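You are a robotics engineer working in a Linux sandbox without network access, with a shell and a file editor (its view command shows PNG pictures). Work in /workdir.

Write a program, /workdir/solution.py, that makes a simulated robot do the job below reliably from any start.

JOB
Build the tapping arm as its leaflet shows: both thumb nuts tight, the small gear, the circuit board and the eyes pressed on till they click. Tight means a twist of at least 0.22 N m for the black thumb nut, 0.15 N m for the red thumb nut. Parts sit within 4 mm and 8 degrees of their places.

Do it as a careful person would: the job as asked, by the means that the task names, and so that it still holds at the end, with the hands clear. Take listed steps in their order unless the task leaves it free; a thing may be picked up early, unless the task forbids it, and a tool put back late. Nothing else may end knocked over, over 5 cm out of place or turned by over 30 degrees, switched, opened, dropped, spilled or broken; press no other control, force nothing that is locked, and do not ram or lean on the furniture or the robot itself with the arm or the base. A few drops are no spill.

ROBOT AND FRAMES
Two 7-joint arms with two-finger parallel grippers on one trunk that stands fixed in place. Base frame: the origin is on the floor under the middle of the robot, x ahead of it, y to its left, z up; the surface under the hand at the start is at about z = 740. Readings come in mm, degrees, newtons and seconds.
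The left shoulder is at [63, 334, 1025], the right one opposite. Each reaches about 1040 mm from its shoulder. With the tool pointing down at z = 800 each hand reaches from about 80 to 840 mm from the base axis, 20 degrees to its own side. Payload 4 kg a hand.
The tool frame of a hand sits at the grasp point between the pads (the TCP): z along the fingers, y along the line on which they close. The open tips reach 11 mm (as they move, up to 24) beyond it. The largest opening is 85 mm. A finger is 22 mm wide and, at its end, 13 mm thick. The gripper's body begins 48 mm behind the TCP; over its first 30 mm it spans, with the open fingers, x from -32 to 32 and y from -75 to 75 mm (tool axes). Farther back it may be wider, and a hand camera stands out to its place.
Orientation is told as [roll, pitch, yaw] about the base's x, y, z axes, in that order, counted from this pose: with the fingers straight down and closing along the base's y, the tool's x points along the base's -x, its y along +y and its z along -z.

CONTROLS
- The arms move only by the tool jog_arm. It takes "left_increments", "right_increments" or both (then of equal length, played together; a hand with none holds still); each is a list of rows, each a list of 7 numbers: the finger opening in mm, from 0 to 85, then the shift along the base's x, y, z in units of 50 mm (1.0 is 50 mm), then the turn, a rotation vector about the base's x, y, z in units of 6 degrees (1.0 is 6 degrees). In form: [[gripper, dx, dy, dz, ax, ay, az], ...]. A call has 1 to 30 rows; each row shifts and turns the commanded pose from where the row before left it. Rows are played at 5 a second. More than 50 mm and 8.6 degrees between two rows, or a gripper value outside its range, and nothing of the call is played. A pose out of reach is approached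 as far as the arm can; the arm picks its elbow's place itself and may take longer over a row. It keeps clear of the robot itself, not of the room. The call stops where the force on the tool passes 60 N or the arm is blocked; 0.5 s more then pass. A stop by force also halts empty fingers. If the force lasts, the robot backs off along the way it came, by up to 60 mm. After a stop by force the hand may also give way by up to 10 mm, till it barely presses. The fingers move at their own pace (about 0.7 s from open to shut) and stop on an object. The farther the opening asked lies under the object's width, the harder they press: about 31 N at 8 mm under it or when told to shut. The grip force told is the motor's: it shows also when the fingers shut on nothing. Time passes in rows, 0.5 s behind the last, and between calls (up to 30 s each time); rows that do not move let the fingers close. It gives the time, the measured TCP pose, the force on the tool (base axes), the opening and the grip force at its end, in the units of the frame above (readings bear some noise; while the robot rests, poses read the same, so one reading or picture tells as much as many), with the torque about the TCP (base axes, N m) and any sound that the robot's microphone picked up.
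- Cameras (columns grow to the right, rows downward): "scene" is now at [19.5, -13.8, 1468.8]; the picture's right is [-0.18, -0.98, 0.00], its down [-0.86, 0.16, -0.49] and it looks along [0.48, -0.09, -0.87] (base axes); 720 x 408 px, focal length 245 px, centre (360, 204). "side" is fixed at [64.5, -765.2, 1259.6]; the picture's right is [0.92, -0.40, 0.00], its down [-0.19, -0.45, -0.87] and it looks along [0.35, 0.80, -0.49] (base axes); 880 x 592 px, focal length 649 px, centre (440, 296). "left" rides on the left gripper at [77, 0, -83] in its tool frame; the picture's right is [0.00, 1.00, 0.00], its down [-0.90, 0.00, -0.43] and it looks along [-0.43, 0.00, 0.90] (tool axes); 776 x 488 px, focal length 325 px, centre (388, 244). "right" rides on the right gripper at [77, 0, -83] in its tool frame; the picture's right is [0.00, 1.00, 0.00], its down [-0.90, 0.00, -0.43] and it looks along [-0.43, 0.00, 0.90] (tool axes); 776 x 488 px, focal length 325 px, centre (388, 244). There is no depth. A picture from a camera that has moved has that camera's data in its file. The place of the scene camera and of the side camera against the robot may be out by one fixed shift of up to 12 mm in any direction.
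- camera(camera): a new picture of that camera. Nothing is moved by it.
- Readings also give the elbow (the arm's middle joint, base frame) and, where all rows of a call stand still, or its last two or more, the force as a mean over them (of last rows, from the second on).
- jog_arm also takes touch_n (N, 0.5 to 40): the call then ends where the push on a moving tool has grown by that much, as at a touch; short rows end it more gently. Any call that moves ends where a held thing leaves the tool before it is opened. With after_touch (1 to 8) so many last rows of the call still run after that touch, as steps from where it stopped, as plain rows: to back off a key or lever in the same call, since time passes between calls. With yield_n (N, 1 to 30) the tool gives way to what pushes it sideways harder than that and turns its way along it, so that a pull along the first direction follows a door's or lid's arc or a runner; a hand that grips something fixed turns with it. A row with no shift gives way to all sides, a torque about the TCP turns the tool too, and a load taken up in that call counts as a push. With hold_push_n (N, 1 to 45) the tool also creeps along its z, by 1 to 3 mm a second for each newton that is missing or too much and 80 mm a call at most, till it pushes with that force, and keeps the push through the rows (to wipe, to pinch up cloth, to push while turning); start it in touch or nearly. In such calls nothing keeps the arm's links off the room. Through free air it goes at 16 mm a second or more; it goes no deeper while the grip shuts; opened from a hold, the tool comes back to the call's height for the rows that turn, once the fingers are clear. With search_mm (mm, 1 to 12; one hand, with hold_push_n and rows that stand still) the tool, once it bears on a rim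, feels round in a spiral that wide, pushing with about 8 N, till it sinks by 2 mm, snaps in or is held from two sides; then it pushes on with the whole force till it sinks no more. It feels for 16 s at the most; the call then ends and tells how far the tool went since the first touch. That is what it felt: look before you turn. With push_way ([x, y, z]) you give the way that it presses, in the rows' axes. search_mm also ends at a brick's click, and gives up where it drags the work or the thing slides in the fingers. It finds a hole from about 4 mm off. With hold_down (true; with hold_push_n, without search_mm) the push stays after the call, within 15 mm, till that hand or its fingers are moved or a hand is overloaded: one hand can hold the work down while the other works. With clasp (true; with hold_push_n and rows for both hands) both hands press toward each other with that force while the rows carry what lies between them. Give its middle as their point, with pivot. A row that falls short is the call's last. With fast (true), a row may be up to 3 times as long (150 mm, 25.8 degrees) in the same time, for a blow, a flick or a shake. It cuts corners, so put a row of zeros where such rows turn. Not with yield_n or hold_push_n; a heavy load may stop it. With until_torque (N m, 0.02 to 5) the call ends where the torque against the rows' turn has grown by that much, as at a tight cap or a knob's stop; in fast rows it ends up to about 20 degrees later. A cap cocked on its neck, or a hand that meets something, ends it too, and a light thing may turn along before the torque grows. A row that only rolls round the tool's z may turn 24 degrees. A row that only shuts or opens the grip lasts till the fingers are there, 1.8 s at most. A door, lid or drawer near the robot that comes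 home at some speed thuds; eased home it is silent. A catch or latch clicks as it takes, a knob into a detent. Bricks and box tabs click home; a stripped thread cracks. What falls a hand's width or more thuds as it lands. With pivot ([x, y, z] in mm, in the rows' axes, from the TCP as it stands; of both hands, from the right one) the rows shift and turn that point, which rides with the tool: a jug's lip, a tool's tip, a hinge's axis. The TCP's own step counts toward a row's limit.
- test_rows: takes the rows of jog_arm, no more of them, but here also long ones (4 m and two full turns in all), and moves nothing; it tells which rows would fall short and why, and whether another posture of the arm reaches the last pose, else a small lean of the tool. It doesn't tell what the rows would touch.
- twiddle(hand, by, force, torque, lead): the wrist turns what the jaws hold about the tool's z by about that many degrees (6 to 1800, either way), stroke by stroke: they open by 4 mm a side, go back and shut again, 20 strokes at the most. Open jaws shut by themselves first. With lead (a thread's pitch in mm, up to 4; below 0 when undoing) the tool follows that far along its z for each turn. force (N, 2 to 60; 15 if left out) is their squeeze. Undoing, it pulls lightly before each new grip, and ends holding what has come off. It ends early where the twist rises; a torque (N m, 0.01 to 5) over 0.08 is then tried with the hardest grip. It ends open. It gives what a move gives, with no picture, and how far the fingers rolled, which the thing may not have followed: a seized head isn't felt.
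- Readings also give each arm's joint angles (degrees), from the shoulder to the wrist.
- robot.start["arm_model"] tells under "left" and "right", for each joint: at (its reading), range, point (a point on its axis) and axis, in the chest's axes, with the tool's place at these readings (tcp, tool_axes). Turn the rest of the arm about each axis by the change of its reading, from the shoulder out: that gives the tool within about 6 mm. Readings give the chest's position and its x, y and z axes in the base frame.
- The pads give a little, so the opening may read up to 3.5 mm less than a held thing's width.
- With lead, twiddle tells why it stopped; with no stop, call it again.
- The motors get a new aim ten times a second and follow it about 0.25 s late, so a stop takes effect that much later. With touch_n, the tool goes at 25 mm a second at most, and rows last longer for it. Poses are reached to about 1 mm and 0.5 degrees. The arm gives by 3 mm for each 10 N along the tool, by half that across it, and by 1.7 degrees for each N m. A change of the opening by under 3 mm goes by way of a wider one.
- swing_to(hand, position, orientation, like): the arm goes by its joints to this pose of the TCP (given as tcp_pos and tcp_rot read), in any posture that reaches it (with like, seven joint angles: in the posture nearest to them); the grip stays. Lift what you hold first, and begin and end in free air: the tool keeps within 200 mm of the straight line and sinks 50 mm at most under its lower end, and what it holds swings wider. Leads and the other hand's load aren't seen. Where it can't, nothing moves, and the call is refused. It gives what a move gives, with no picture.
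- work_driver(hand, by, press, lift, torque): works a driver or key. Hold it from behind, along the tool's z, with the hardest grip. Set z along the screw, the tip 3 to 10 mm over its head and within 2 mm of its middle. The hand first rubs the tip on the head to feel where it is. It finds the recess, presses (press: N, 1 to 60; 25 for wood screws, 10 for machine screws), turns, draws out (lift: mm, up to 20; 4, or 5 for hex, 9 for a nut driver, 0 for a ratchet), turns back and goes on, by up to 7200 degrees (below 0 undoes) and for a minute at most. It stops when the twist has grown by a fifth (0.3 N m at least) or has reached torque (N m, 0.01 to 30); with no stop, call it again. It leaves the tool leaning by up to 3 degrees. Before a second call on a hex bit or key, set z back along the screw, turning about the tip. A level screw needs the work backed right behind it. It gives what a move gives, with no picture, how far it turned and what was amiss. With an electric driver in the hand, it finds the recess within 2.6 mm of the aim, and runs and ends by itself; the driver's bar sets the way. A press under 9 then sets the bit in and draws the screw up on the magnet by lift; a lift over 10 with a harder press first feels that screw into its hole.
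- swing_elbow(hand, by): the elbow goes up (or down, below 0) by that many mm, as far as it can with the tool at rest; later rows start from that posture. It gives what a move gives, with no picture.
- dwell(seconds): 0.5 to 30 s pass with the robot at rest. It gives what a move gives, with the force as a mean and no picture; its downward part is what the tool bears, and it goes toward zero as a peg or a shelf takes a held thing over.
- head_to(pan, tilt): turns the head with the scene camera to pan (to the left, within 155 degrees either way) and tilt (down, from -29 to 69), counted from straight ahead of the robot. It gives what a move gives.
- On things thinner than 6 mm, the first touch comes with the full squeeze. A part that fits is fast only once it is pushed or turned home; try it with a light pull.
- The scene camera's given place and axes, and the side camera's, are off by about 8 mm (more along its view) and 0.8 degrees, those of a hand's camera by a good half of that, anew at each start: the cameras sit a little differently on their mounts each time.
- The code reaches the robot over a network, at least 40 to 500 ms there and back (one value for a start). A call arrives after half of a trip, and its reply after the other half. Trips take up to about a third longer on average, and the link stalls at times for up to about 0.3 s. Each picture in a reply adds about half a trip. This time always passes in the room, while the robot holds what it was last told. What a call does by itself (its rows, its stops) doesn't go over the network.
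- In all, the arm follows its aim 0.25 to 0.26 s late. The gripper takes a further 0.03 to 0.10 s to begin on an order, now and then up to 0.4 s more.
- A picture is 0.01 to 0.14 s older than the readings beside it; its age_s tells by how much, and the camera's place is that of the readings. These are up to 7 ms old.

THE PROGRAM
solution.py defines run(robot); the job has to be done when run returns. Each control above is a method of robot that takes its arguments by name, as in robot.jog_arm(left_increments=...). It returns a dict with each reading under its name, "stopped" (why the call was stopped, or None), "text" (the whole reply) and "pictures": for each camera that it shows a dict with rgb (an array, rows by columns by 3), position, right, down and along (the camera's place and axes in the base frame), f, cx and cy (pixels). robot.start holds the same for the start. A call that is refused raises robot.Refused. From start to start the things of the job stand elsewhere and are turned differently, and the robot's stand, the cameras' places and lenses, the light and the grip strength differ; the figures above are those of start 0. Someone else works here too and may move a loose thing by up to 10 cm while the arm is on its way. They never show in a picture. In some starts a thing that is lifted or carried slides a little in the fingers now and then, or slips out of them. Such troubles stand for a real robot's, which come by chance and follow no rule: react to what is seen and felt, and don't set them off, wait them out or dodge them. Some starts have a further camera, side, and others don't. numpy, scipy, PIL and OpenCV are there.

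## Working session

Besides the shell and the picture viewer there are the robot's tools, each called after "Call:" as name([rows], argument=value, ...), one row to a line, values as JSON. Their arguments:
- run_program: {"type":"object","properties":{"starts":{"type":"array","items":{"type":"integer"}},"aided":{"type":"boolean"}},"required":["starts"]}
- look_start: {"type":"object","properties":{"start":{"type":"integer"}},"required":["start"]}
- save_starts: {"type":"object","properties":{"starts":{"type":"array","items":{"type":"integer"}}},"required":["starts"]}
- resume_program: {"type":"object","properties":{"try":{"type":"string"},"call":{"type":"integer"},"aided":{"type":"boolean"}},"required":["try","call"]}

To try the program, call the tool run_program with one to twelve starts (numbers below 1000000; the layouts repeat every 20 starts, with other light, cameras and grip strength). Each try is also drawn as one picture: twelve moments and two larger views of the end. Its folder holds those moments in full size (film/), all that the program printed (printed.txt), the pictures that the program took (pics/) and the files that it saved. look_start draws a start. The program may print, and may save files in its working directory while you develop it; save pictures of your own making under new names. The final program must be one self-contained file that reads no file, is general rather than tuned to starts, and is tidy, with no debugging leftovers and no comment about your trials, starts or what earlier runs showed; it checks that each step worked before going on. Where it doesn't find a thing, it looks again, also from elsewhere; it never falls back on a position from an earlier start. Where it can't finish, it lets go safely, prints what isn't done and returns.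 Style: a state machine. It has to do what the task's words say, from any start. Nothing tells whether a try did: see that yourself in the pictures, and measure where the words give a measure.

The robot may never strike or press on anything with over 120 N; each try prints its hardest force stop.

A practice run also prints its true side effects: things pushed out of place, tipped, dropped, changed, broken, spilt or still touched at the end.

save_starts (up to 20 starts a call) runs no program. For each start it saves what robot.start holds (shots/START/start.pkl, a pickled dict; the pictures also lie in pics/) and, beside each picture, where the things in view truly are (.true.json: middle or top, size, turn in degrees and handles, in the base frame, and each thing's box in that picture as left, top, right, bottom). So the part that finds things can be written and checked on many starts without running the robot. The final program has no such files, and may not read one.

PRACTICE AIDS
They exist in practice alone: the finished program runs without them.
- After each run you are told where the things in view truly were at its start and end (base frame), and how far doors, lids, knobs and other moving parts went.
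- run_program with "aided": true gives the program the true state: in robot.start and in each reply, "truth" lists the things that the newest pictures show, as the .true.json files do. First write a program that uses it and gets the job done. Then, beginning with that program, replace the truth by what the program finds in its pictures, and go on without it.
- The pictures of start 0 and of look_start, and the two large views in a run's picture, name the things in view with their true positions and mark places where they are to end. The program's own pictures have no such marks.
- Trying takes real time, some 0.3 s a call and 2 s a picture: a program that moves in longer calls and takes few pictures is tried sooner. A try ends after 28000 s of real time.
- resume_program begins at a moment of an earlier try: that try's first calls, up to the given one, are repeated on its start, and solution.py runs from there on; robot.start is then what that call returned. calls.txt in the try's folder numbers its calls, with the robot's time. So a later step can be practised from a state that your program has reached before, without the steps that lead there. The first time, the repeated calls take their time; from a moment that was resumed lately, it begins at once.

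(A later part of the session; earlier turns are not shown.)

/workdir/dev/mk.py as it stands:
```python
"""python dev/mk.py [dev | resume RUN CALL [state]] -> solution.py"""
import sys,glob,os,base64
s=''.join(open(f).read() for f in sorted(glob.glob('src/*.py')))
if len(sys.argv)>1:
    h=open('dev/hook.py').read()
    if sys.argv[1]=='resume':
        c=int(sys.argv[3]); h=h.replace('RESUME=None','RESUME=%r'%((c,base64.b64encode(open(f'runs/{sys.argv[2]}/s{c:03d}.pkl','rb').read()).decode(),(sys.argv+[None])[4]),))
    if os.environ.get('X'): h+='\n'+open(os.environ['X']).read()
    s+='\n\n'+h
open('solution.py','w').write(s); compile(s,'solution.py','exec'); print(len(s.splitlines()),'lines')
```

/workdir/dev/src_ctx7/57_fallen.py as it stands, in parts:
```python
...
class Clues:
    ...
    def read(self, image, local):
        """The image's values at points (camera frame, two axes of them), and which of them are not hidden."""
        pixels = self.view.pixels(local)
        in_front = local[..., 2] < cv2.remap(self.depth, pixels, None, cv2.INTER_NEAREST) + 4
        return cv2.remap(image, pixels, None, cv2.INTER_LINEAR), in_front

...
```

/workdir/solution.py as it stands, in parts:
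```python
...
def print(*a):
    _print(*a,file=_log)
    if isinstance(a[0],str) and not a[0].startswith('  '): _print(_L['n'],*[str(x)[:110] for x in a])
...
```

```bash
cd /workdir && cat src/10_geom.py src/55_colour.py
```

```text
# --------------------------------------------------------------------------
# Frames and solids (mm and degrees; a pose is a 4 x 4 matrix)
# --------------------------------------------------------------------------

def pose(position=(0, 0, 0), axes=None, yaw=0.0):
    T = np.eye(4)
    c, s = math.cos(math.radians(yaw)), math.sin(math.radians(yaw))
    T[:3, :3] = [[c, -s, 0], [s, c, 0], [0, 0, 1]] if axes is None else axes
    T[:3, 3] = position
    return T


def turn(rotation_vector):
    return Rotation.from_rotvec(np.radians(rotation_vector)).as_matrix()


def turn_between(A, B):
    """Rotation vector (base axes) that takes the axes of pose A to those of B."""
    return np.degrees(Rotation.from_matrix(B[:3, :3] @ A[:3, :3].T).as_rotvec())


def inverse(T):
    return pose(-T[:3, :3].T @ T[:3, 3], T[:3, :3].T)


def apply(T, points):
    return np.asarray(points, float) @ T[:3, :3].T + T[:3, 3]


def shifted(T, by):
    return pose(T[:3, 3] + by, T[:3, :3])


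def nudged(T, six):
    """T after a shift (first three) and a turn (last three) in its own axes."""
    return T @ pose(six[:3], turn(six[3:]))


def yaw_of(T):
    return math.degrees(math.atan2(T[1, 0], T[0, 0]))


def tilt_of(T):
    return math.degrees(math.acos(np.clip(T[2, 2], -1, 1)))


def wrap(angle, period=360.0):
    return (angle + period / 2) % period - period / 2


def unit(v):
    v = np.asarray(v, float)
    return v / np.maximum(np.linalg.norm(v, axis=-1, keepdims=True), 1e-9)


def circle(radius, centre=(0, 0)):
    count = int(np.clip(radius * 5 + 0.37, 20, 64))
    a = np.arange(count) * 2 * np.pi / count
    return np.c_[np.cos(a), np.sin(a)] * radius + centre


def rectangle(length, width, centre=(0, 0)):
    return np.array([[-1, -1], [1, -1], [1, 1], [-1, 1]]) * [length / 2, width / 2] + centre


def star(teeth, tip, root, tip_share, root_share):
    """Outline of a gear or a thumb nut, with a tooth on the x axis."""
    a = np.array([-tip_share / 2, tip_share / 2, 0.5 - root_share / 2, 0.5 + root_share / 2])
    a = (np.arange(teeth)[:, None] + a).ravel() * 2 * np.pi / teeth
    return np.c_[np.cos(a), np.sin(a)] * np.tile([tip, tip, root, root], teeth)[:, None]


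def along_outline(outline, z, step):
    """Points on a closed outline at height z, their tangents and outward normals."""
    points, tangents = [], []
    for a, b in zip(outline, np.roll(outline, -1, 0)):
        count = max(1, int(np.linalg.norm(b - a) / step + 0.37))
        points.append(a + (b - a) * ((np.arange(count) + 0.5) / count)[:, None])
        tangents.append(np.tile(unit(b - a), (count, 1)))
    p, t = np.vstack(points), np.vstack(tangents)
    zero = np.zeros(len(p))
    return np.c_[p, zero + z], np.c_[t, zero], np.c_[t[:, 1], -t[:, 0], zero]


class Solid:
    """An upright box or cylinder. `edges` names those that show in a picture:
    t for the top rim, b for the bottom rim, s for the sides."""

    def __init__(self, round_, centre, half, colour, edges):
        self.round, self.colour, self.edges = round_, colour, edges
        self.centre, self.half = np.array(centre, float), np.array(half, float)

    def outline(self):
        if self.round:
            return circle(self.half[0], self.centre[:2])
        return rectangle(*(2 * self.half[:2]), self.centre[:2])

    def corners(self):
        rim = self.outline()
        return np.vstack([np.c_[rim, np.full(len(rim), self.centre[2] + s * self.half[2])]
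                          for s in (-1, 1)])

    def distance(self, points):
        """Signed distance of points from the surface."""
        p = points - self.centre
        if self.round:
            q = np.stack([np.hypot(p[..., 0], p[..., 1]), np.abs(p[..., 2])], -1) - self.half[1:]
        else:
            q = np.abs(p) - self.half
        return np.sqrt((np.maximum(q, 0) ** 2).sum(-1)) + np.minimum(q.max(-1), 0)

    def covers(self, points, eye, swell=0.0):
        """Up to which share of the way from each point to the eye the solid, grown by `swell`, reaches."""
        p, d, half = points - self.centre, eye - points, self.half + swell
        d = np.where(np.abs(d) < 1e-9, 1e-9, d)
        ta, tb = (-half - p) / d, (half - p) / d
        enter, leave = np.minimum(ta, tb).max(1), np.maximum(ta, tb).min(1)
        if self.round:
            a, b = (d[:, :2] ** 2).sum(1), (p[:, :2] * d[:, :2]).sum(1)
            root = np.sqrt(np.maximum(b * b - a * ((p[:, :2] ** 2).sum(1) - half[0] ** 2), 0))
            enter, leave = np.maximum(enter, (-b - root) / a), np.minimum(leave, (-b + root) / a)
        return leave * ((leave > np.maximum(enter, 0)) & (enter < 1))


def box(length, width, z0, z1, colour, at=(0, 0), edges="tbs"):
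    return Solid(False, (*at, (z0 + z1) / 2), (length / 2, width / 2, (z1 - z0) / 2), colour, edges)


def cylinder(diameter, z0, z1, colour, at=(0, 0), edges="tbs"):
    radius = diameter / 2
    return Solid(True, (*at, (z0 + z1) / 2), (radius, radius, (z1 - z0) / 2), colour, edges)


class Shape:
    """Solids plus marks: level outlines (holes, labels) as (outline, z), on the underside for z = 0.
    `teeth` is an outline that runs through from bottom to top."""

    def __init__(self, solids, marks=(), step=1.5, teeth=None):
        self.solids, self.step, self.teeth = solids, step, teeth
        self.corners = np.vstack([s.corners for s in solids])
        self.low, self.high = self.corners.min(0), self.corners.max(0)
        self.radius = np.hypot(*self.corners[:, :2].T).max()
        self.middle = (self.low + self.high) / 2
        rims = []
        for s in solids:
            for key, side in (("t", 1), ("b", -1)):
                if key in s.edges:
                    p, t, out = along_outline(s.outline(), s.centre[2] + side * s.half[2], step)
                    rims.append((p, t, 0.3 * (out - [0, 0, side])))
        marks = [*marks, *((teeth, z) for z in (0, self.high[2]) if teeth is not None)]
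        self.rims, self.marks = rims, [(z, *along_outline(outline, z, step)[:2]) for outline, z in marks]

    def edges(self, eye):
        """Edge points as seen from the eye, their tangents, and a point just off each."""
        found = self.rims + [(p, t, np.tile([0, 0, 0.3 if z else -0.3], (len(p), 1)))
                             for z, p, t in self.marks if (eye[2] > z) == (z > 0)]
        for s in self.solids:
            if "s" not in s.edges:
                continue
            feet = s.outline()
            if s.round:
                way = eye[:2] - s.centre[:2]
                spread = math.acos(min(1.0, s.half[0] / max(np.linalg.norm(way), 1e-9)))
                a = math.atan2(way[1], way[0]) + np.array([spread, -spread])
                feet = s.centre[:2] + s.half[0] * np.c_[np.cos(a), np.sin(a)]
            count = max(1, int(2 * s.half[2] / self.step + 0.37))
            z = s.centre[2] + s.half[2] * ((2 * np.arange(count) + 1) / count - 1)
            p = np.c_[np.repeat(feet, count, 0), np.tile(z, len(feet))]
            found.append((p, np.tile([0.0, 0, 1], (len(p), 1)), 0.3 * unit((p - s.centre) * [1, 1, 0])))
        p, t, off = (np.vstack(column) for column in zip(*found))
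        return p, t, p + off

    def bulk(self):
        """Points all over the shape, and closely over the bottom of each solid."""
        grid = np.mgrid[self.low[0]:self.high[0]:4, self.low[1]:self.high[1]:4].reshape(2, -1).T
        layers = [(s, np.c_[grid, np.full(len(grid), s.centre[2] - s.half[2])]) for s in self.solids]
        return np.vstack([self.corners, self.surface[0]] + [points[s.distance(points) < 0.1] for s, points in layers])

    def surface(self):
        """Points spread evenly over the surface, their normals, and their colours."""
        points = np.random.default_rng(0).uniform(self.low - 1, self.high + 1, (80000, 3))
        points = points[np.abs(self.distance(points) - 0.2) < 0.2][:400]
        normals = unit(np.transpose([self.distance(points + d) - self.distance(points - d) for d in 0.05 * np.eye(3)]))
        nearest = np.argmin([s.distance(points) for s in self.solids], 0)
        return np.float32(points), np.float32(normals), np.array([s.colour for s in self.solids])[nearest]

    def wires(self):
        """Edge points, their tangents, the normals of the two faces that meet there, and whether
        those are parts of one round side."""
        up, found = np.array([0, 0, 1.0]), []
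        for p, t, off in self.rims:
            found.append((p, t, unit(off * [1, 1, 0]), -unit(off * up), 0))
        for z, p, t in self.marks:
            outer = (self.teeth is not None) & (np.hypot(p[:, :1], p[:, 1:2]) > 0.7 * self.radius)
            found.append((p, t, np.where(outer, unit(p * [1, 1, 0]), up if z else -up), up if z else -up, 0))
        for z in np.arange(1, self.high[2], 2.5) if self.teeth is not None else ():
            p = np.c_[self.teeth, np.full(len(self.teeth), z)]
            found.append((p, up, *[unit(p * [1, 1, 0])] * 2, 0))
        for s in (s for s in self.solids if "s" in s.edges):
            feet = s.outline()[::2 if s.round else 1]
            out = np.c_[unit(np.roll(feet, -1, 0) - feet)[:, ::-1] * [1, -1], np.zeros(len(feet))]
            for z in np.arange(self.step / 2 - s.half[2], s.half[2], self.step) + s.centre[2]:
                found.append((np.c_[feet, np.full(len(feet), z)], up, out, np.roll(out, 1, 0), s.round))
        p, t, one, other, round_ = (np.vstack([np.broadcast_to(row[k], row[0].shape) for row in found]) for k in range(5))
        bare = np.flatnonzero(self.distance(p + 0.3 * (one + other)) > 0.1)
        some = np.random.default_rng(0).permutation(bare)[:450]
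        return *(np.float32(column[some]) for column in (p, t, one, other)), round_[some, 0] > 0

    def distance(self, points):
        return np.min([s.distance(points) for s in self.solids], 0)

    def hides(self, points, eye, swell=0.0):
        return np.any([s.covers(points, eye, swell) > 0 for s in self.solids], 0)


class Assembly:
    """Shapes that move as one, each with its pose in their common frame."""

    def __init__(self, bodies):
        self.bodies = bodies

    def edges(self, eye):
        found = [(T, *shape.edges(apply(inverse(T), eye))) for shape, T in self.bodies]
        found = [(apply(T, points), tangents @ T[:3, :3].T, apply(T, beside)) for T, points, tangents, beside in found]
        return [np.vstack(column) for column in zip(*found)]

    def hides(self, points, eye):
        return hidden(points, eye, self.bodies, 0.0)


def hidden(points, eye, bodies, swell=1.0):
    """Which points (base frame) lie behind the bodies, each a (shape, pose)."""
    behind = np.zeros(len(points), bool)
    for shape, T in bodies:
        behind |= shape.hides(apply(inverse(T), points), apply(inverse(T), eye), swell)
    return behind


# --------------------------------------------------------------------------
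# Finding shapes by their colours. A tint is (log red/green, log blue/green,
# log brightness), counted from that of the bench's wood.
# --------------------------------------------------------------------------

USUAL_WOOD, COLOURLESS = np.array([0.28, -0.46]), np.array([-0.15, 0.26])
# The hue's direction from colourless, its tolerance, and the strength from which it counts.
HUES = {"red": (-10, 18, 0.45), "orange": (-54, 11, 0.6), "yellow": (-80, 12, 0.55), "brass": (-75, 12, 0.52),
        "green": (-135, 22, 0.3), "teal": (178, 20, 0.3), "blue": (118, 24, 0.22), "purple": (60, 20, 0.3),
        "brown": (-50, 16, 0.38), "wood": (-65, 15, 0.235)}


def ramp(values, zero, one):
    return np.clip((values - zero) / (one - zero), 0, 1)


def tints(rgb):
    red, green, blue = cv2.split(np.log(cv2.GaussianBlur(rgb.astype(np.float32), (0, 0), 0.6) + 4))
    return np.dstack([red - green, blue - green, (red + green + blue) / 3])


def learn_wood(views, around, reach):
    """Takes the camera's tint of wood from the bench round a place."""
    steps = np.linspace(-reach, reach, 60)
    points = np.array([(around[0] + x, around[1] + y, TABLE) for x in steps for y in steps])
    found = []
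    for view in views:
        pixels = view.project(points)
        found.append(tints(view.rgb)[tuple(np.rint(pixels[view.shows(pixels)]).astype(int).T[::-1])])
    found, wood = np.vstack(found), USUAL_WOOD
    for tolerance in (0.14, 0.1, 0.08, 0.08):
        alike = found[np.linalg.norm(found[:, :2] - wood[:2], axis=1) < tolerance]
        if len(alike) < 30:
            return False
        wood = np.median(alike[alike[:, 2] >= np.percentile(alike[:, 2], 20)], 0)
    views[0].camera.wood = wood
    return True


def likenesses(rgb, wood):
    """Each colour's name, and how much each pixel looks like it (0 to 1)."""
    tint = tints(rgb) - np.float32(wood + [*COLOURLESS, 0])
    hue, strength, light = np.degrees(np.arctan2(tint[..., 1], tint[..., 0])), np.hypot(tint[..., 0], tint[..., 1]), tint[..., 2]
    for name, (middle, tolerance, least) in HUES.items():
        like = ramp(np.abs(wrap(hue - middle)), 1.5 * tolerance, 0.7 * tolerance) * ramp(strength, 0.8 * least, 1.2 * least)
        if name == "wood":
            like *= ramp(light, -0.7, -0.3)
            yield "paper", 1 - like
        yield name, like
    yield "black", ramp(light, 0.15, -0.55) * ramp(strength + 0.25 * np.minimum(light + 0.8, 0), 0.3, 0.17)
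    yield "steel", ramp(strength, 0.65, 0.45)
    yield "white", ramp(strength, 0.25, 0.14) * ramp(light, -0.8, -0.3)
    yield "grey", ramp(strength, 0.25, 0.14) * ramp(light, -1.3, -0.8) * ramp(light, 0.25, 0.05)


def painted_probes(view, shape, T, others):
    """Points on and round the shape's outline in the view. Gives (colour, points, weight) for each
    of its colours and, with a weight below zero, for the rim in which its main colour has to end."""
    corners = [apply(T, solid.corners) for solid in shape.solids]
    to_camera = inverse(view.pose)
    if apply(to_camera, np.vstack(corners))[:, 2].min() < 25:
        return []
    pixels = [view.pixels(apply(to_camera, c)) for c in corners]
    low, high = np.vstack(pixels).min(0), np.vstack(pixels).max(0)
    pitch = max(0.7, math.sqrt(np.prod(high - low)) / 22)
    low, size = low - 6 * pitch, np.minimum((high - low) / pitch + 13, 200).astype(int)
    colours = list(dict.fromkeys(solid.colour for solid in shape.solids))
    fine = np.zeros(4 * size[::-1], np.uint8)
    for k in np.argsort([c[:, 2].max() for c in corners]):
        fill(fine, (pixels[k] - low) * 4 / pitch, 1 + colours.index(shape.solids[k].colour))
    label = fine[::4, ::4].copy()
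    gap = cv2.distanceTransform((fine == 0).astype(np.uint8), cv2.DIST_L2, 3)[::4, ::4] / 4 - 1 / pitch
    label[(gap > 0) & (gap <= 3)] = 255
    cells = np.argwhere(label)
    points = view.on_level(low + pitch * cells[:, ::-1], apply(T, shape.solids[0].centre)[2])
    label, free = label[tuple(cells.T)], ~hidden(points, view.eye, others)
    shares = np.sqrt(np.bincount(label, minlength=256)[1:len(colours) + 1])
    groups = [(k + 1, colour, share) for k, (colour, share) in enumerate(zip(colours, shares / shares.sum()))]
    return [(colour, points[(label == k) & free], share / (label == k).sum())
            for k, colour, share in groups + [(255, colours[0], -1.0)] if (label == k).any()]


def border_probes(view, shape, T, others):
    """The like for a large flat sheet: points just within and just beyond its border."""
    points, _, outward = along_outline(shape.solids[0].outline(), 0, 15)
    free = ~hidden(apply(T, points), view.eye, others)
    return [(shape.solids[0].colour, apply(T, np.vstack([(points - side * gap * outward)[free] for gap in (2, 6, 13)])),
             side / (3 * len(points))) for side in (1, -1)]


def sample(image, pixels):
    return cv2.remap(image, pixels.astype(np.float32), None, cv2.INTER_LINEAR) / np.float32(255)


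def agreement(views, shape, T, shifts, others, probes):
    """For each shift of the shape: how well the colours agree, and the share that is in sight."""
    gain, seen = np.zeros((2, len(shifts))), np.zeros((2, len(shifts)))
    for view in views:
        to_camera = inverse(view.pose)
        moves = (shifts @ to_camera[:3, :3].T).astype(np.float32)[:, None]
        for colour, points, weight in probes(view, shape, T, others):
            if len(points):
                pixels = view.pixels(apply(to_camera, points).astype(np.float32) + moves)
                gain[int(weight < 0)] += weight * sample(view.colours[colour], pixels).sum(1)
                seen[int(weight < 0)] += abs(weight) * sample(view.open, pixels).sum(1)
    return (gain / np.maximum(seen, 0.4)).sum(0), seen[0]


def verdict(views, shape, T, others=()):
    """The agreement of colours with the shape just there, and the share of it that is in sight."""
    score, seen = agreement(views, shape, T, np.zeros((1, 3)), others, painted_probes)
    return score[0], seen[0]


def turned(T, angle):
    return pose(T[:3, 3], pose(yaw=angle)[:3, :3] @ T[:3, :3])


def match(views, shape, guess, reach, swing, others=(), depth=False, probes=painted_probes):
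    """The best agreement of colours within `reach` mm and `swing` degrees of the guess, and its
    pose. With `depth` the shape may also come nearer to the camera or go farther from it."""
    step = min(15.0, 400 / shape.radius)
    grid = np.array([(x, y, 0) for x in np.linspace(-1, 1, 9) for y in np.linspace(-1, 1, 9)])
    if depth:
        grid = np.vstack([grid + k * unit(views[0].eye - guess[:3, 3]) for k in (0, -0.3, 0.3, -0.6, 0.6)])
    while True:
        options, count = [], math.ceil(swing / step - 0.01)
        for angle in step * np.arange(-count, count + 1):
            scores, _ = agreement(views, shape, turned(guess, angle), reach * grid, others, probes)
            options.append((scores.max(), shifted(turned(guess, angle), reach * grid[scores.argmax()])))
        score, guess = max(options, key=lambda option: option[0])
        if reach < 4:
            return score, guess
        reach, swing, step = reach / 3, min(swing, 0.8 * step), step / 2.5


def patches(views, shape, z, low, high, count, screens=(), taken=None):
    """Places at height z, between two corners and not `taken`, where the shape's main colour stands out most."""
    main = shape.solids[0]
    cell = main.half[:2].min() / 3
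    xs, ys = (np.arange(a, b, cell) for a, b in zip(low, high))
    grid = np.stack(np.broadcast_arrays(xs[:, None], ys, z + main.centre[2] + main.half[2] / 2), -1)
    plan, seen = np.zeros((2, len(xs), len(ys)), np.float32)
    for view in views:
        pixels, free = view.project(grid), np.ones_like(view.open)
        for screen, T in screens:
            corners = apply(inverse(view.pose) @ T, screen.corners)
            fill(free, view.pixels(corners), 0)
        plan += sample(view.colours[main.colour] * free, pixels)
        seen += sample(view.open * free, pixels)
    plan /= np.maximum(seen, 1)
    wide = shape.radius / cell + 1
    steps = np.arange(-int(wide) - 3, int(wide) + 4)
    far = np.hypot(steps[:, None], steps)
    core, rim = np.exp(-far / 3) * (far < wide - 1), (far > wide) & (far < wide + 3)
    standing_out = cv2.filter2D(plan, -1, core / core.sum() - 1.6 * rim / rim.sum(), borderType=cv2.BORDER_REPLICATE)
    if taken:
        standing_out[taken.heights(grid, 3) > 0] = 0
    places = []
    while len(places) < count and standing_out.max() > 0.08:
        i, j = np.unravel_index(standing_out.argmax(), plan.shape)
        places.append(pose((xs[i], ys[j], z)))
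        cv2.circle(standing_out, (int(j), int(i)), int(1.5 * wide), 0, -1)
    return places


def best_views(views, shape, T, others, count):
    """The views that show the place most fully and from nearest."""
    merits = [verdict([view], shape, T, others)[1] for view in views]
    order = np.argsort([-merit * (1 - np.linalg.norm(view.eye - T[:3, 3]) / 2000) for merit, view in zip(merits, views)])
    return [views[k] for k in order[:count] if merits[k] > 0.3]
```

```bash
cd /workdir && cat src/57_fallen.py; python dev/mk.py; awk 'length>120{print FILENAME":"FNR": "length}' src/*.py; python - <<'E'
import re,ast,collections
s=open('solution.py').read(); t=ast.parse(s); words=collections.Counter(re.findall(r'\w+',s))
names=set()
for n in ast.walk(t):
    if isinstance(n,(ast.FunctionDef,ast.ClassDef)): names.add(n.name)
    if isinstance(n,ast.Name) and isinstance(n.ctx,ast.Store): names.add(n.id)
    if isinstance(n,ast.Attribute) and isinstance(n.ctx,ast.Store): names.add(n.attr)
    if isinstance(n,ast.arg): names.add(n.arg)
print([n for n in names if words[n]<2])
E
```

```text
# --------------------------------------------------------------------------
# Finding a part that has fallen, and may lie anyhow and on anything
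# --------------------------------------------------------------------------

SHADES = ("white", "black", "steel", "grey", "paper")


def blurred(image, pixels):
    return cv2.GaussianBlur(np.float32(image), (0, 0), pixels)


def render(view, bodies, bench):
    """For each pixel the depth of the known bodies, and the name of their colour."""
    ground = view.on_level(np.stack(np.meshgrid(*(np.arange(0, n, 2) for n in view.size)), -1) + 0.5, TABLE)
    on_bench = BENCH.distance(apply(inverse(bench), ground)) < 1
    colours, share = np.where(on_bench, "wood", "paper").astype("U6"), np.zeros(on_bench.shape)
    for shape, T in bodies:
        for solid in shape.solids:
            pixels = np.clip(view.project(apply(T, solid.corners)) / 2, 0, view.size / 2).astype(int)
            window = tuple(slice(a, b + 1) for a, b in zip(pixels.min(0)[::-1], pixels.max(0)[::-1]))
            points = apply(inverse(T), ground[window].reshape(-1, 3))
            covered = solid.covers(points, apply(inverse(T), view.eye)).reshape(share[window].shape)
            colours[window][covered > share[window]] = solid.colour
            share[window] = np.maximum(share[window], covered)
    depth = np.float32(apply(inverse(view.pose), ground)[..., 2] * (1 - share))
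    return [image.repeat(2, 0).repeat(2, 1)[:view.size[1], :view.size[0]] for image in (depth, colours)]


class Clues:
    """The colours and the edges in a view that the known bodies do not account for."""

    def __init__(self, view, shape, bodies, bench):
        self.view, self.shape, self.to_camera = view, shape, np.float32(inverse(view.pose))
        depth, expected = render(view, bodies, bench)
        self.depth = np.ascontiguousarray(depth)
        edges = self.strange_edges(bodies, expected)
        self.edges = {blur: blurred(edges, blur) * blur * 2.5 for blur in (3, 1.5)}
        self.colours = self.strange_colours(expected, blurred(np.linalg.norm(edges, axis=2), 7))

    def strange_edges(self, bodies, expected):
        """At each pixel on an edge, twice the edge's angle as a vector."""
        view = self.view
        across, down = (np.float32(slope) / 32 for slope in view.slopes)
        way = (across + 1j * down) ** 2
        steep, way = np.sqrt(np.abs(way).sum(2)), way.sum(2)
        free = np.uint8((cv2.Canny(*view.slopes, 50, 80) > 0) & (cv2.erode(view.open, np.ones((7, 7))) > 0) & (expected != "paper"))
        way = free * ramp(steep, 1.5, 5) * way / np.maximum(np.abs(way), 1e-6)
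        known = np.zeros(way.shape, np.uint8)
        for shape, T in bodies:
            for pixel in view.project(apply(T, visible_edges(view, shape, T, [body for body in bodies if body[1] is not T])[0])):
                cv2.circle(known, np.rint(pixel).astype(int), 2, 1, -1)
        return np.dstack([way.real, way.imag]) * (1 - 0.8 * known[..., None])

    def strange_colours(self, expected, busy):
        """For each colour of the shape, how much each pixel speaks for it. On the plate, white
        is told by being lighter and black by being busy with edges."""
        view, plate = self.view, (expected == "grey") & (self.view.open > 0)
        tint = tints(view.rgb) - np.float32(view.camera.wood + [*COLOURLESS, 0])
        colourless = ramp(np.hypot(tint[..., 0], tint[..., 1]), 0.3, 0.17)
        light = tint[..., 2] - (np.median(tint[plate, 2]) if plate.any() else 0)
        light -= blurred(np.clip(light, -0.4, 0.05) * plate, 20) / np.maximum(blurred(plate, 20), 0.05)
        on_plate = {"white": 0.2 + 0.8 * ramp(light, 0.1, 0.4),
                    "black": (0.3 + 0.5 * ramp(busy, 0.02, 0.09)) * ramp(light, 0.45, 0.2)}
        maps = {}
        for colour in dict.fromkeys(solid.colour for solid in self.shape.solids):
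            like = colourless if colour == "steel" else view.colours[colour] / 255
            if colour in on_plate:
                like = np.where(plate, on_plate[colour] * colourless, like)
            same = SHADES if colour == "steel" else (colour, "steel", "paper") if colour in SHADES else (colour,)
            accounted = cv2.dilate(np.uint8(np.isin(expected, same)), np.ones((7, 7)))
            maps[colour] = np.float32(np.minimum(1.6 * like - 0.6, 1.0 - accounted) * (view.open > 0))
        return maps

    def read(self, image, local):
        """The image's values at points (camera frame, two axes of them), and which of them are not hidden."""
        pixels = self.view.pixels(local)
        in_front = local[..., 2] < cv2.remap(self.depth, pixels, None, cv2.INTER_NEAREST) + 4
        return cv2.remap(image, pixels, None, cv2.INTER_LINEAR), in_front

    def votes(self, grid):
        """How much of the shape's main colour shows round each point of the grid."""
        main = self.shape.solids[0]
        blur = 0.5 * np.median(main.half) * self.view.focal / np.linalg.norm(self.view.eye - grid.mean((0, 1)))
        return np.multiply(*self.read(blurred(np.maximum(self.colours[main.colour], 0), blur),
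                                      np.float32(apply(self.to_camera, grid))))

    def merits(self, poses, distance, blur):
        """How well each pose of the shape suits the colours, and the edges. Seen from that
        distance, a shape that suits them fully gets about 1 for each."""
        T = self.to_camera @ np.float32(poses)
        axes, place = T[:, :3, :3].transpose(0, 2, 1).copy(), T[:, None, :3, 3]
        eye = -(place @ T[:, :3, :3])[:, 0]
        points, normals, colours = self.shape.surface
        by_colour = 0
        for colour in np.unique(colours):
            local = points[colours == colour] @ axes + place
            area = np.maximum(unit(eye) @ normals[colours == colour].T, 0) * (distance / local[..., 2]) ** 2
            by_colour += (np.multiply(*self.read(self.colours[colour], local)) * area).sum(1) * 4 / len(points)
        points, tangents, *faces, round_ = self.shape.wires
        one, other = (eye @ normals.T > (normals * points).sum(1) for normals in faces)
        seen = np.where(round_, one ^ other, one | other)
        local, along = points @ axes + place, tangents @ axes
        x, y = (along[..., k] * local[..., 2] - local[..., k] * along[..., 2] for k in (0, 1))
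        way, in_front = self.read(self.edges[blur], local)
        agree = (way[..., 0] * (y * y - x * x) - way[..., 1] * 2 * x * y) / (x * x + y * y + (0.3 * distance) ** 2)
        length = (x * x + y * y) / (x * x + y * y + (0.3 * distance) ** 2)
        return by_colour, (np.clip(agree, -0.3, 1) * (seen & in_front)).sum(1) / np.maximum((seen * length).sum(1), 1) * 0.9


class Hunt:
    """The search of several views for one shape among the known bodies."""

    chance = np.random.default_rng(0)

    def __init__(self, views, shape, place):
        self.shape, self.bench, self.fixtures = shape, place.bench, Relief(place.fixtures)
        self.relief, self.floor = Relief(place.things()), Relief([(PLATE_ONLY, place.base)])
        self.clues = [Clues(view, shape, place.screens(), place.bench) for view in views]
        points, _, colours = shape.surface
        self.pivot = points[colours == shape.solids[0].colour].mean(0)
        self.stride = (2 + shape.radius / 12) * np.array([1, 1, 1.6])

    def heaps(self, around, reach, count):
        """The middles of the places near `around` where the views agree on the shape's main colour."""
        steps, size = np.arange(-reach, reach + 1, 4.0), np.linalg.norm(self.shape.high - self.shape.low) / 2
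        plan = np.stack(np.meshgrid(around[0] + steps, around[1] + steps), -1).reshape(-1, 2)
        grid = np.stack([np.c_[plan, np.full(len(plan), z)] for z in TABLE + np.arange(5, 112, 5)])
        votes = np.prod([each.votes(grid) + 0.15 for each in self.clues], 0) ** (1 / len(self.clues)) - 0.15
        votes[grid[..., 2] > np.maximum(self.relief.heights(grid, 20), TABLE) + min(size, 45)] = 0
        votes[:, (np.abs(plan - self.bench[:2, 3] - (BENCH_DEPTH / 2, -440)) > (BENCH_DEPTH / 2, 440)).any(1)] = 0
        votes[:, self.fixtures.heights(plan, 6) > 0] = 0
        grid, votes, found = grid[votes > 0.05], votes[votes > 0.05], []
        while len(found) < count and len(votes):
            middle = peak = grid[votes.argmax()]
            for _ in range(4):
                near = np.linalg.norm(grid - middle, axis=1) < size
                middle = np.average(grid[near], 0, votes[near] ** 4)
            found.append((votes.max(), middle))
            keep = ~near & (np.linalg.norm(grid - peak, axis=1) > size)
            grid, votes = grid[keep], votes[keep]
        return [middle for strength, middle in found if strength > 0.3 * found[0][0]]

    def gaps(self, poses):
        """How far the shape in each pose floats above all else, and how deep it is sunk into bench or plate."""
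        points = np.vstack([self.shape.corners[::3], self.shape.surface[0][::5]])
        points = points @ poses[:, :3, :3].transpose(0, 2, 1) + poses[:, None, :3, 3]
        return ((points[..., 2] - np.maximum(self.relief.heights(points, 2), TABLE)).min(1),
                (np.maximum(self.floor.heights(points, 0), TABLE) - points[..., 2]).max(1))

    def merits(self, poses, blur):
        """How well each pose suits the views, and the weight of things."""
        middle, (afloat, sunk) = np.median(poses[:, :3, 3], 0), self.gaps(poses)
        found = [each.merits(poses, np.linalg.norm(each.view.eye - middle), blur) for each in self.clues]
        return [1, 2.5] @ np.mean(found, 0) - 0.05 * (np.clip(sunk - 1, 0, 10) + np.maximum(afloat - 1.5, 0))

    def scattered(self, middle):
        """Random poses that have the shape's main colour about at the middle; most of them rest on something."""
        chance, count = self.chance, 3600
        tilts = chance.choice([0, 0, 90, 90, 180], count) + chance.normal(size=count) * chance.choice([2, 20, 45], count)
        spins = chance.uniform(0, 360, (2, count))
        spins[1, ::2] -= spins[1, ::2] % 90
        poses = np.tile(np.eye(4), (count, 1, 1))
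        poses[:, :3, :3] = Rotation.from_euler("ZYZ", np.c_[spins[0], tilts, spins[1]], degrees=True).as_matrix()
        poses[:, :3, 3] = middle + self.stride * chance.normal(size=(count, 3)) - poses[:, :3, :3] @ self.pivot
        afloat, sunk = self.gaps(poses)
        poses[:, 2, 3] += (np.maximum(sunk, 0) - np.maximum(afloat, 0)) * (chance.random(count) < 0.7)
        return poses

    def improved(self, poses, spread=1.0):
        """The best merit and pose that come of these by ever smaller random steps, and by turning
        them over, while ever fewer of them are kept."""
        scores, turnovers = self.merits(poses, 3), turn(np.vstack([180 * np.eye(3), [[90, 0, 0], [-90, 0, 0]]]))
        for k, (spread, kept) in enumerate(zip(np.geomspace(spread, 0.1, 20), np.geomspace(140, 12, 20).astype(int))):
            poses = poses[np.argsort(-scores)[:kept], None].repeat(14, 1)
            tries = spread * self.chance.normal(size=(len(poses), 14, 6)) * (self.chance.random((len(poses), 14, 6)) < 0.5)
            tries[:, :6 if k % 4 == 3 else 1] = 0
            places = poses[..., :3, :] @ [*self.pivot, 1] + self.stride * tries[..., :3]
            axes = turn(14 * tries[..., 3:].reshape(-1, 3)).reshape(-1, 14, 3, 3) @ poses[..., :3, :3]
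            if k % 4 == 3:
                axes[:, 1:6] = axes[:, 1:6] @ turnovers
            poses[..., :3, :3], poses[..., :3, 3] = axes, places - axes @ self.pivot
            scores = self.merits(poses.reshape(-1, 4, 4), 3 if spread > 0.3 else 1.5).reshape(-1, 14)
            poses, scores = poses[np.arange(len(poses)), scores.argmax(1)], scores.max(1)
        return scores.max(), poses[scores.argmax()]
2353 lines
src/10_geom.py:208: 122
src/35_plan.py:175: 124
src/35_plan.py:182: 125
src/35_plan.py:214: 129
src/35_plan.py:246: 125
src/40_arm.py:113: 126
src/50_view.py:128: 121
src/55_colour.py:45: 129
src/55_colour.py:47: 124
src/55_colour.py:172: 121
src/57_fallen.py:48: 132
src/57_fallen.py:52: 129
src/57_fallen.py:109: 124
src/57_fallen.py:161: 121
src/57_fallen.py:177: 123
src/58_place.py:171: 124
src/58_place.py:177: 136
src/60_job.py:235: 127
src/60_job.py:471: 123
['LOWER_ARM', 'UPPER_ARM']
```

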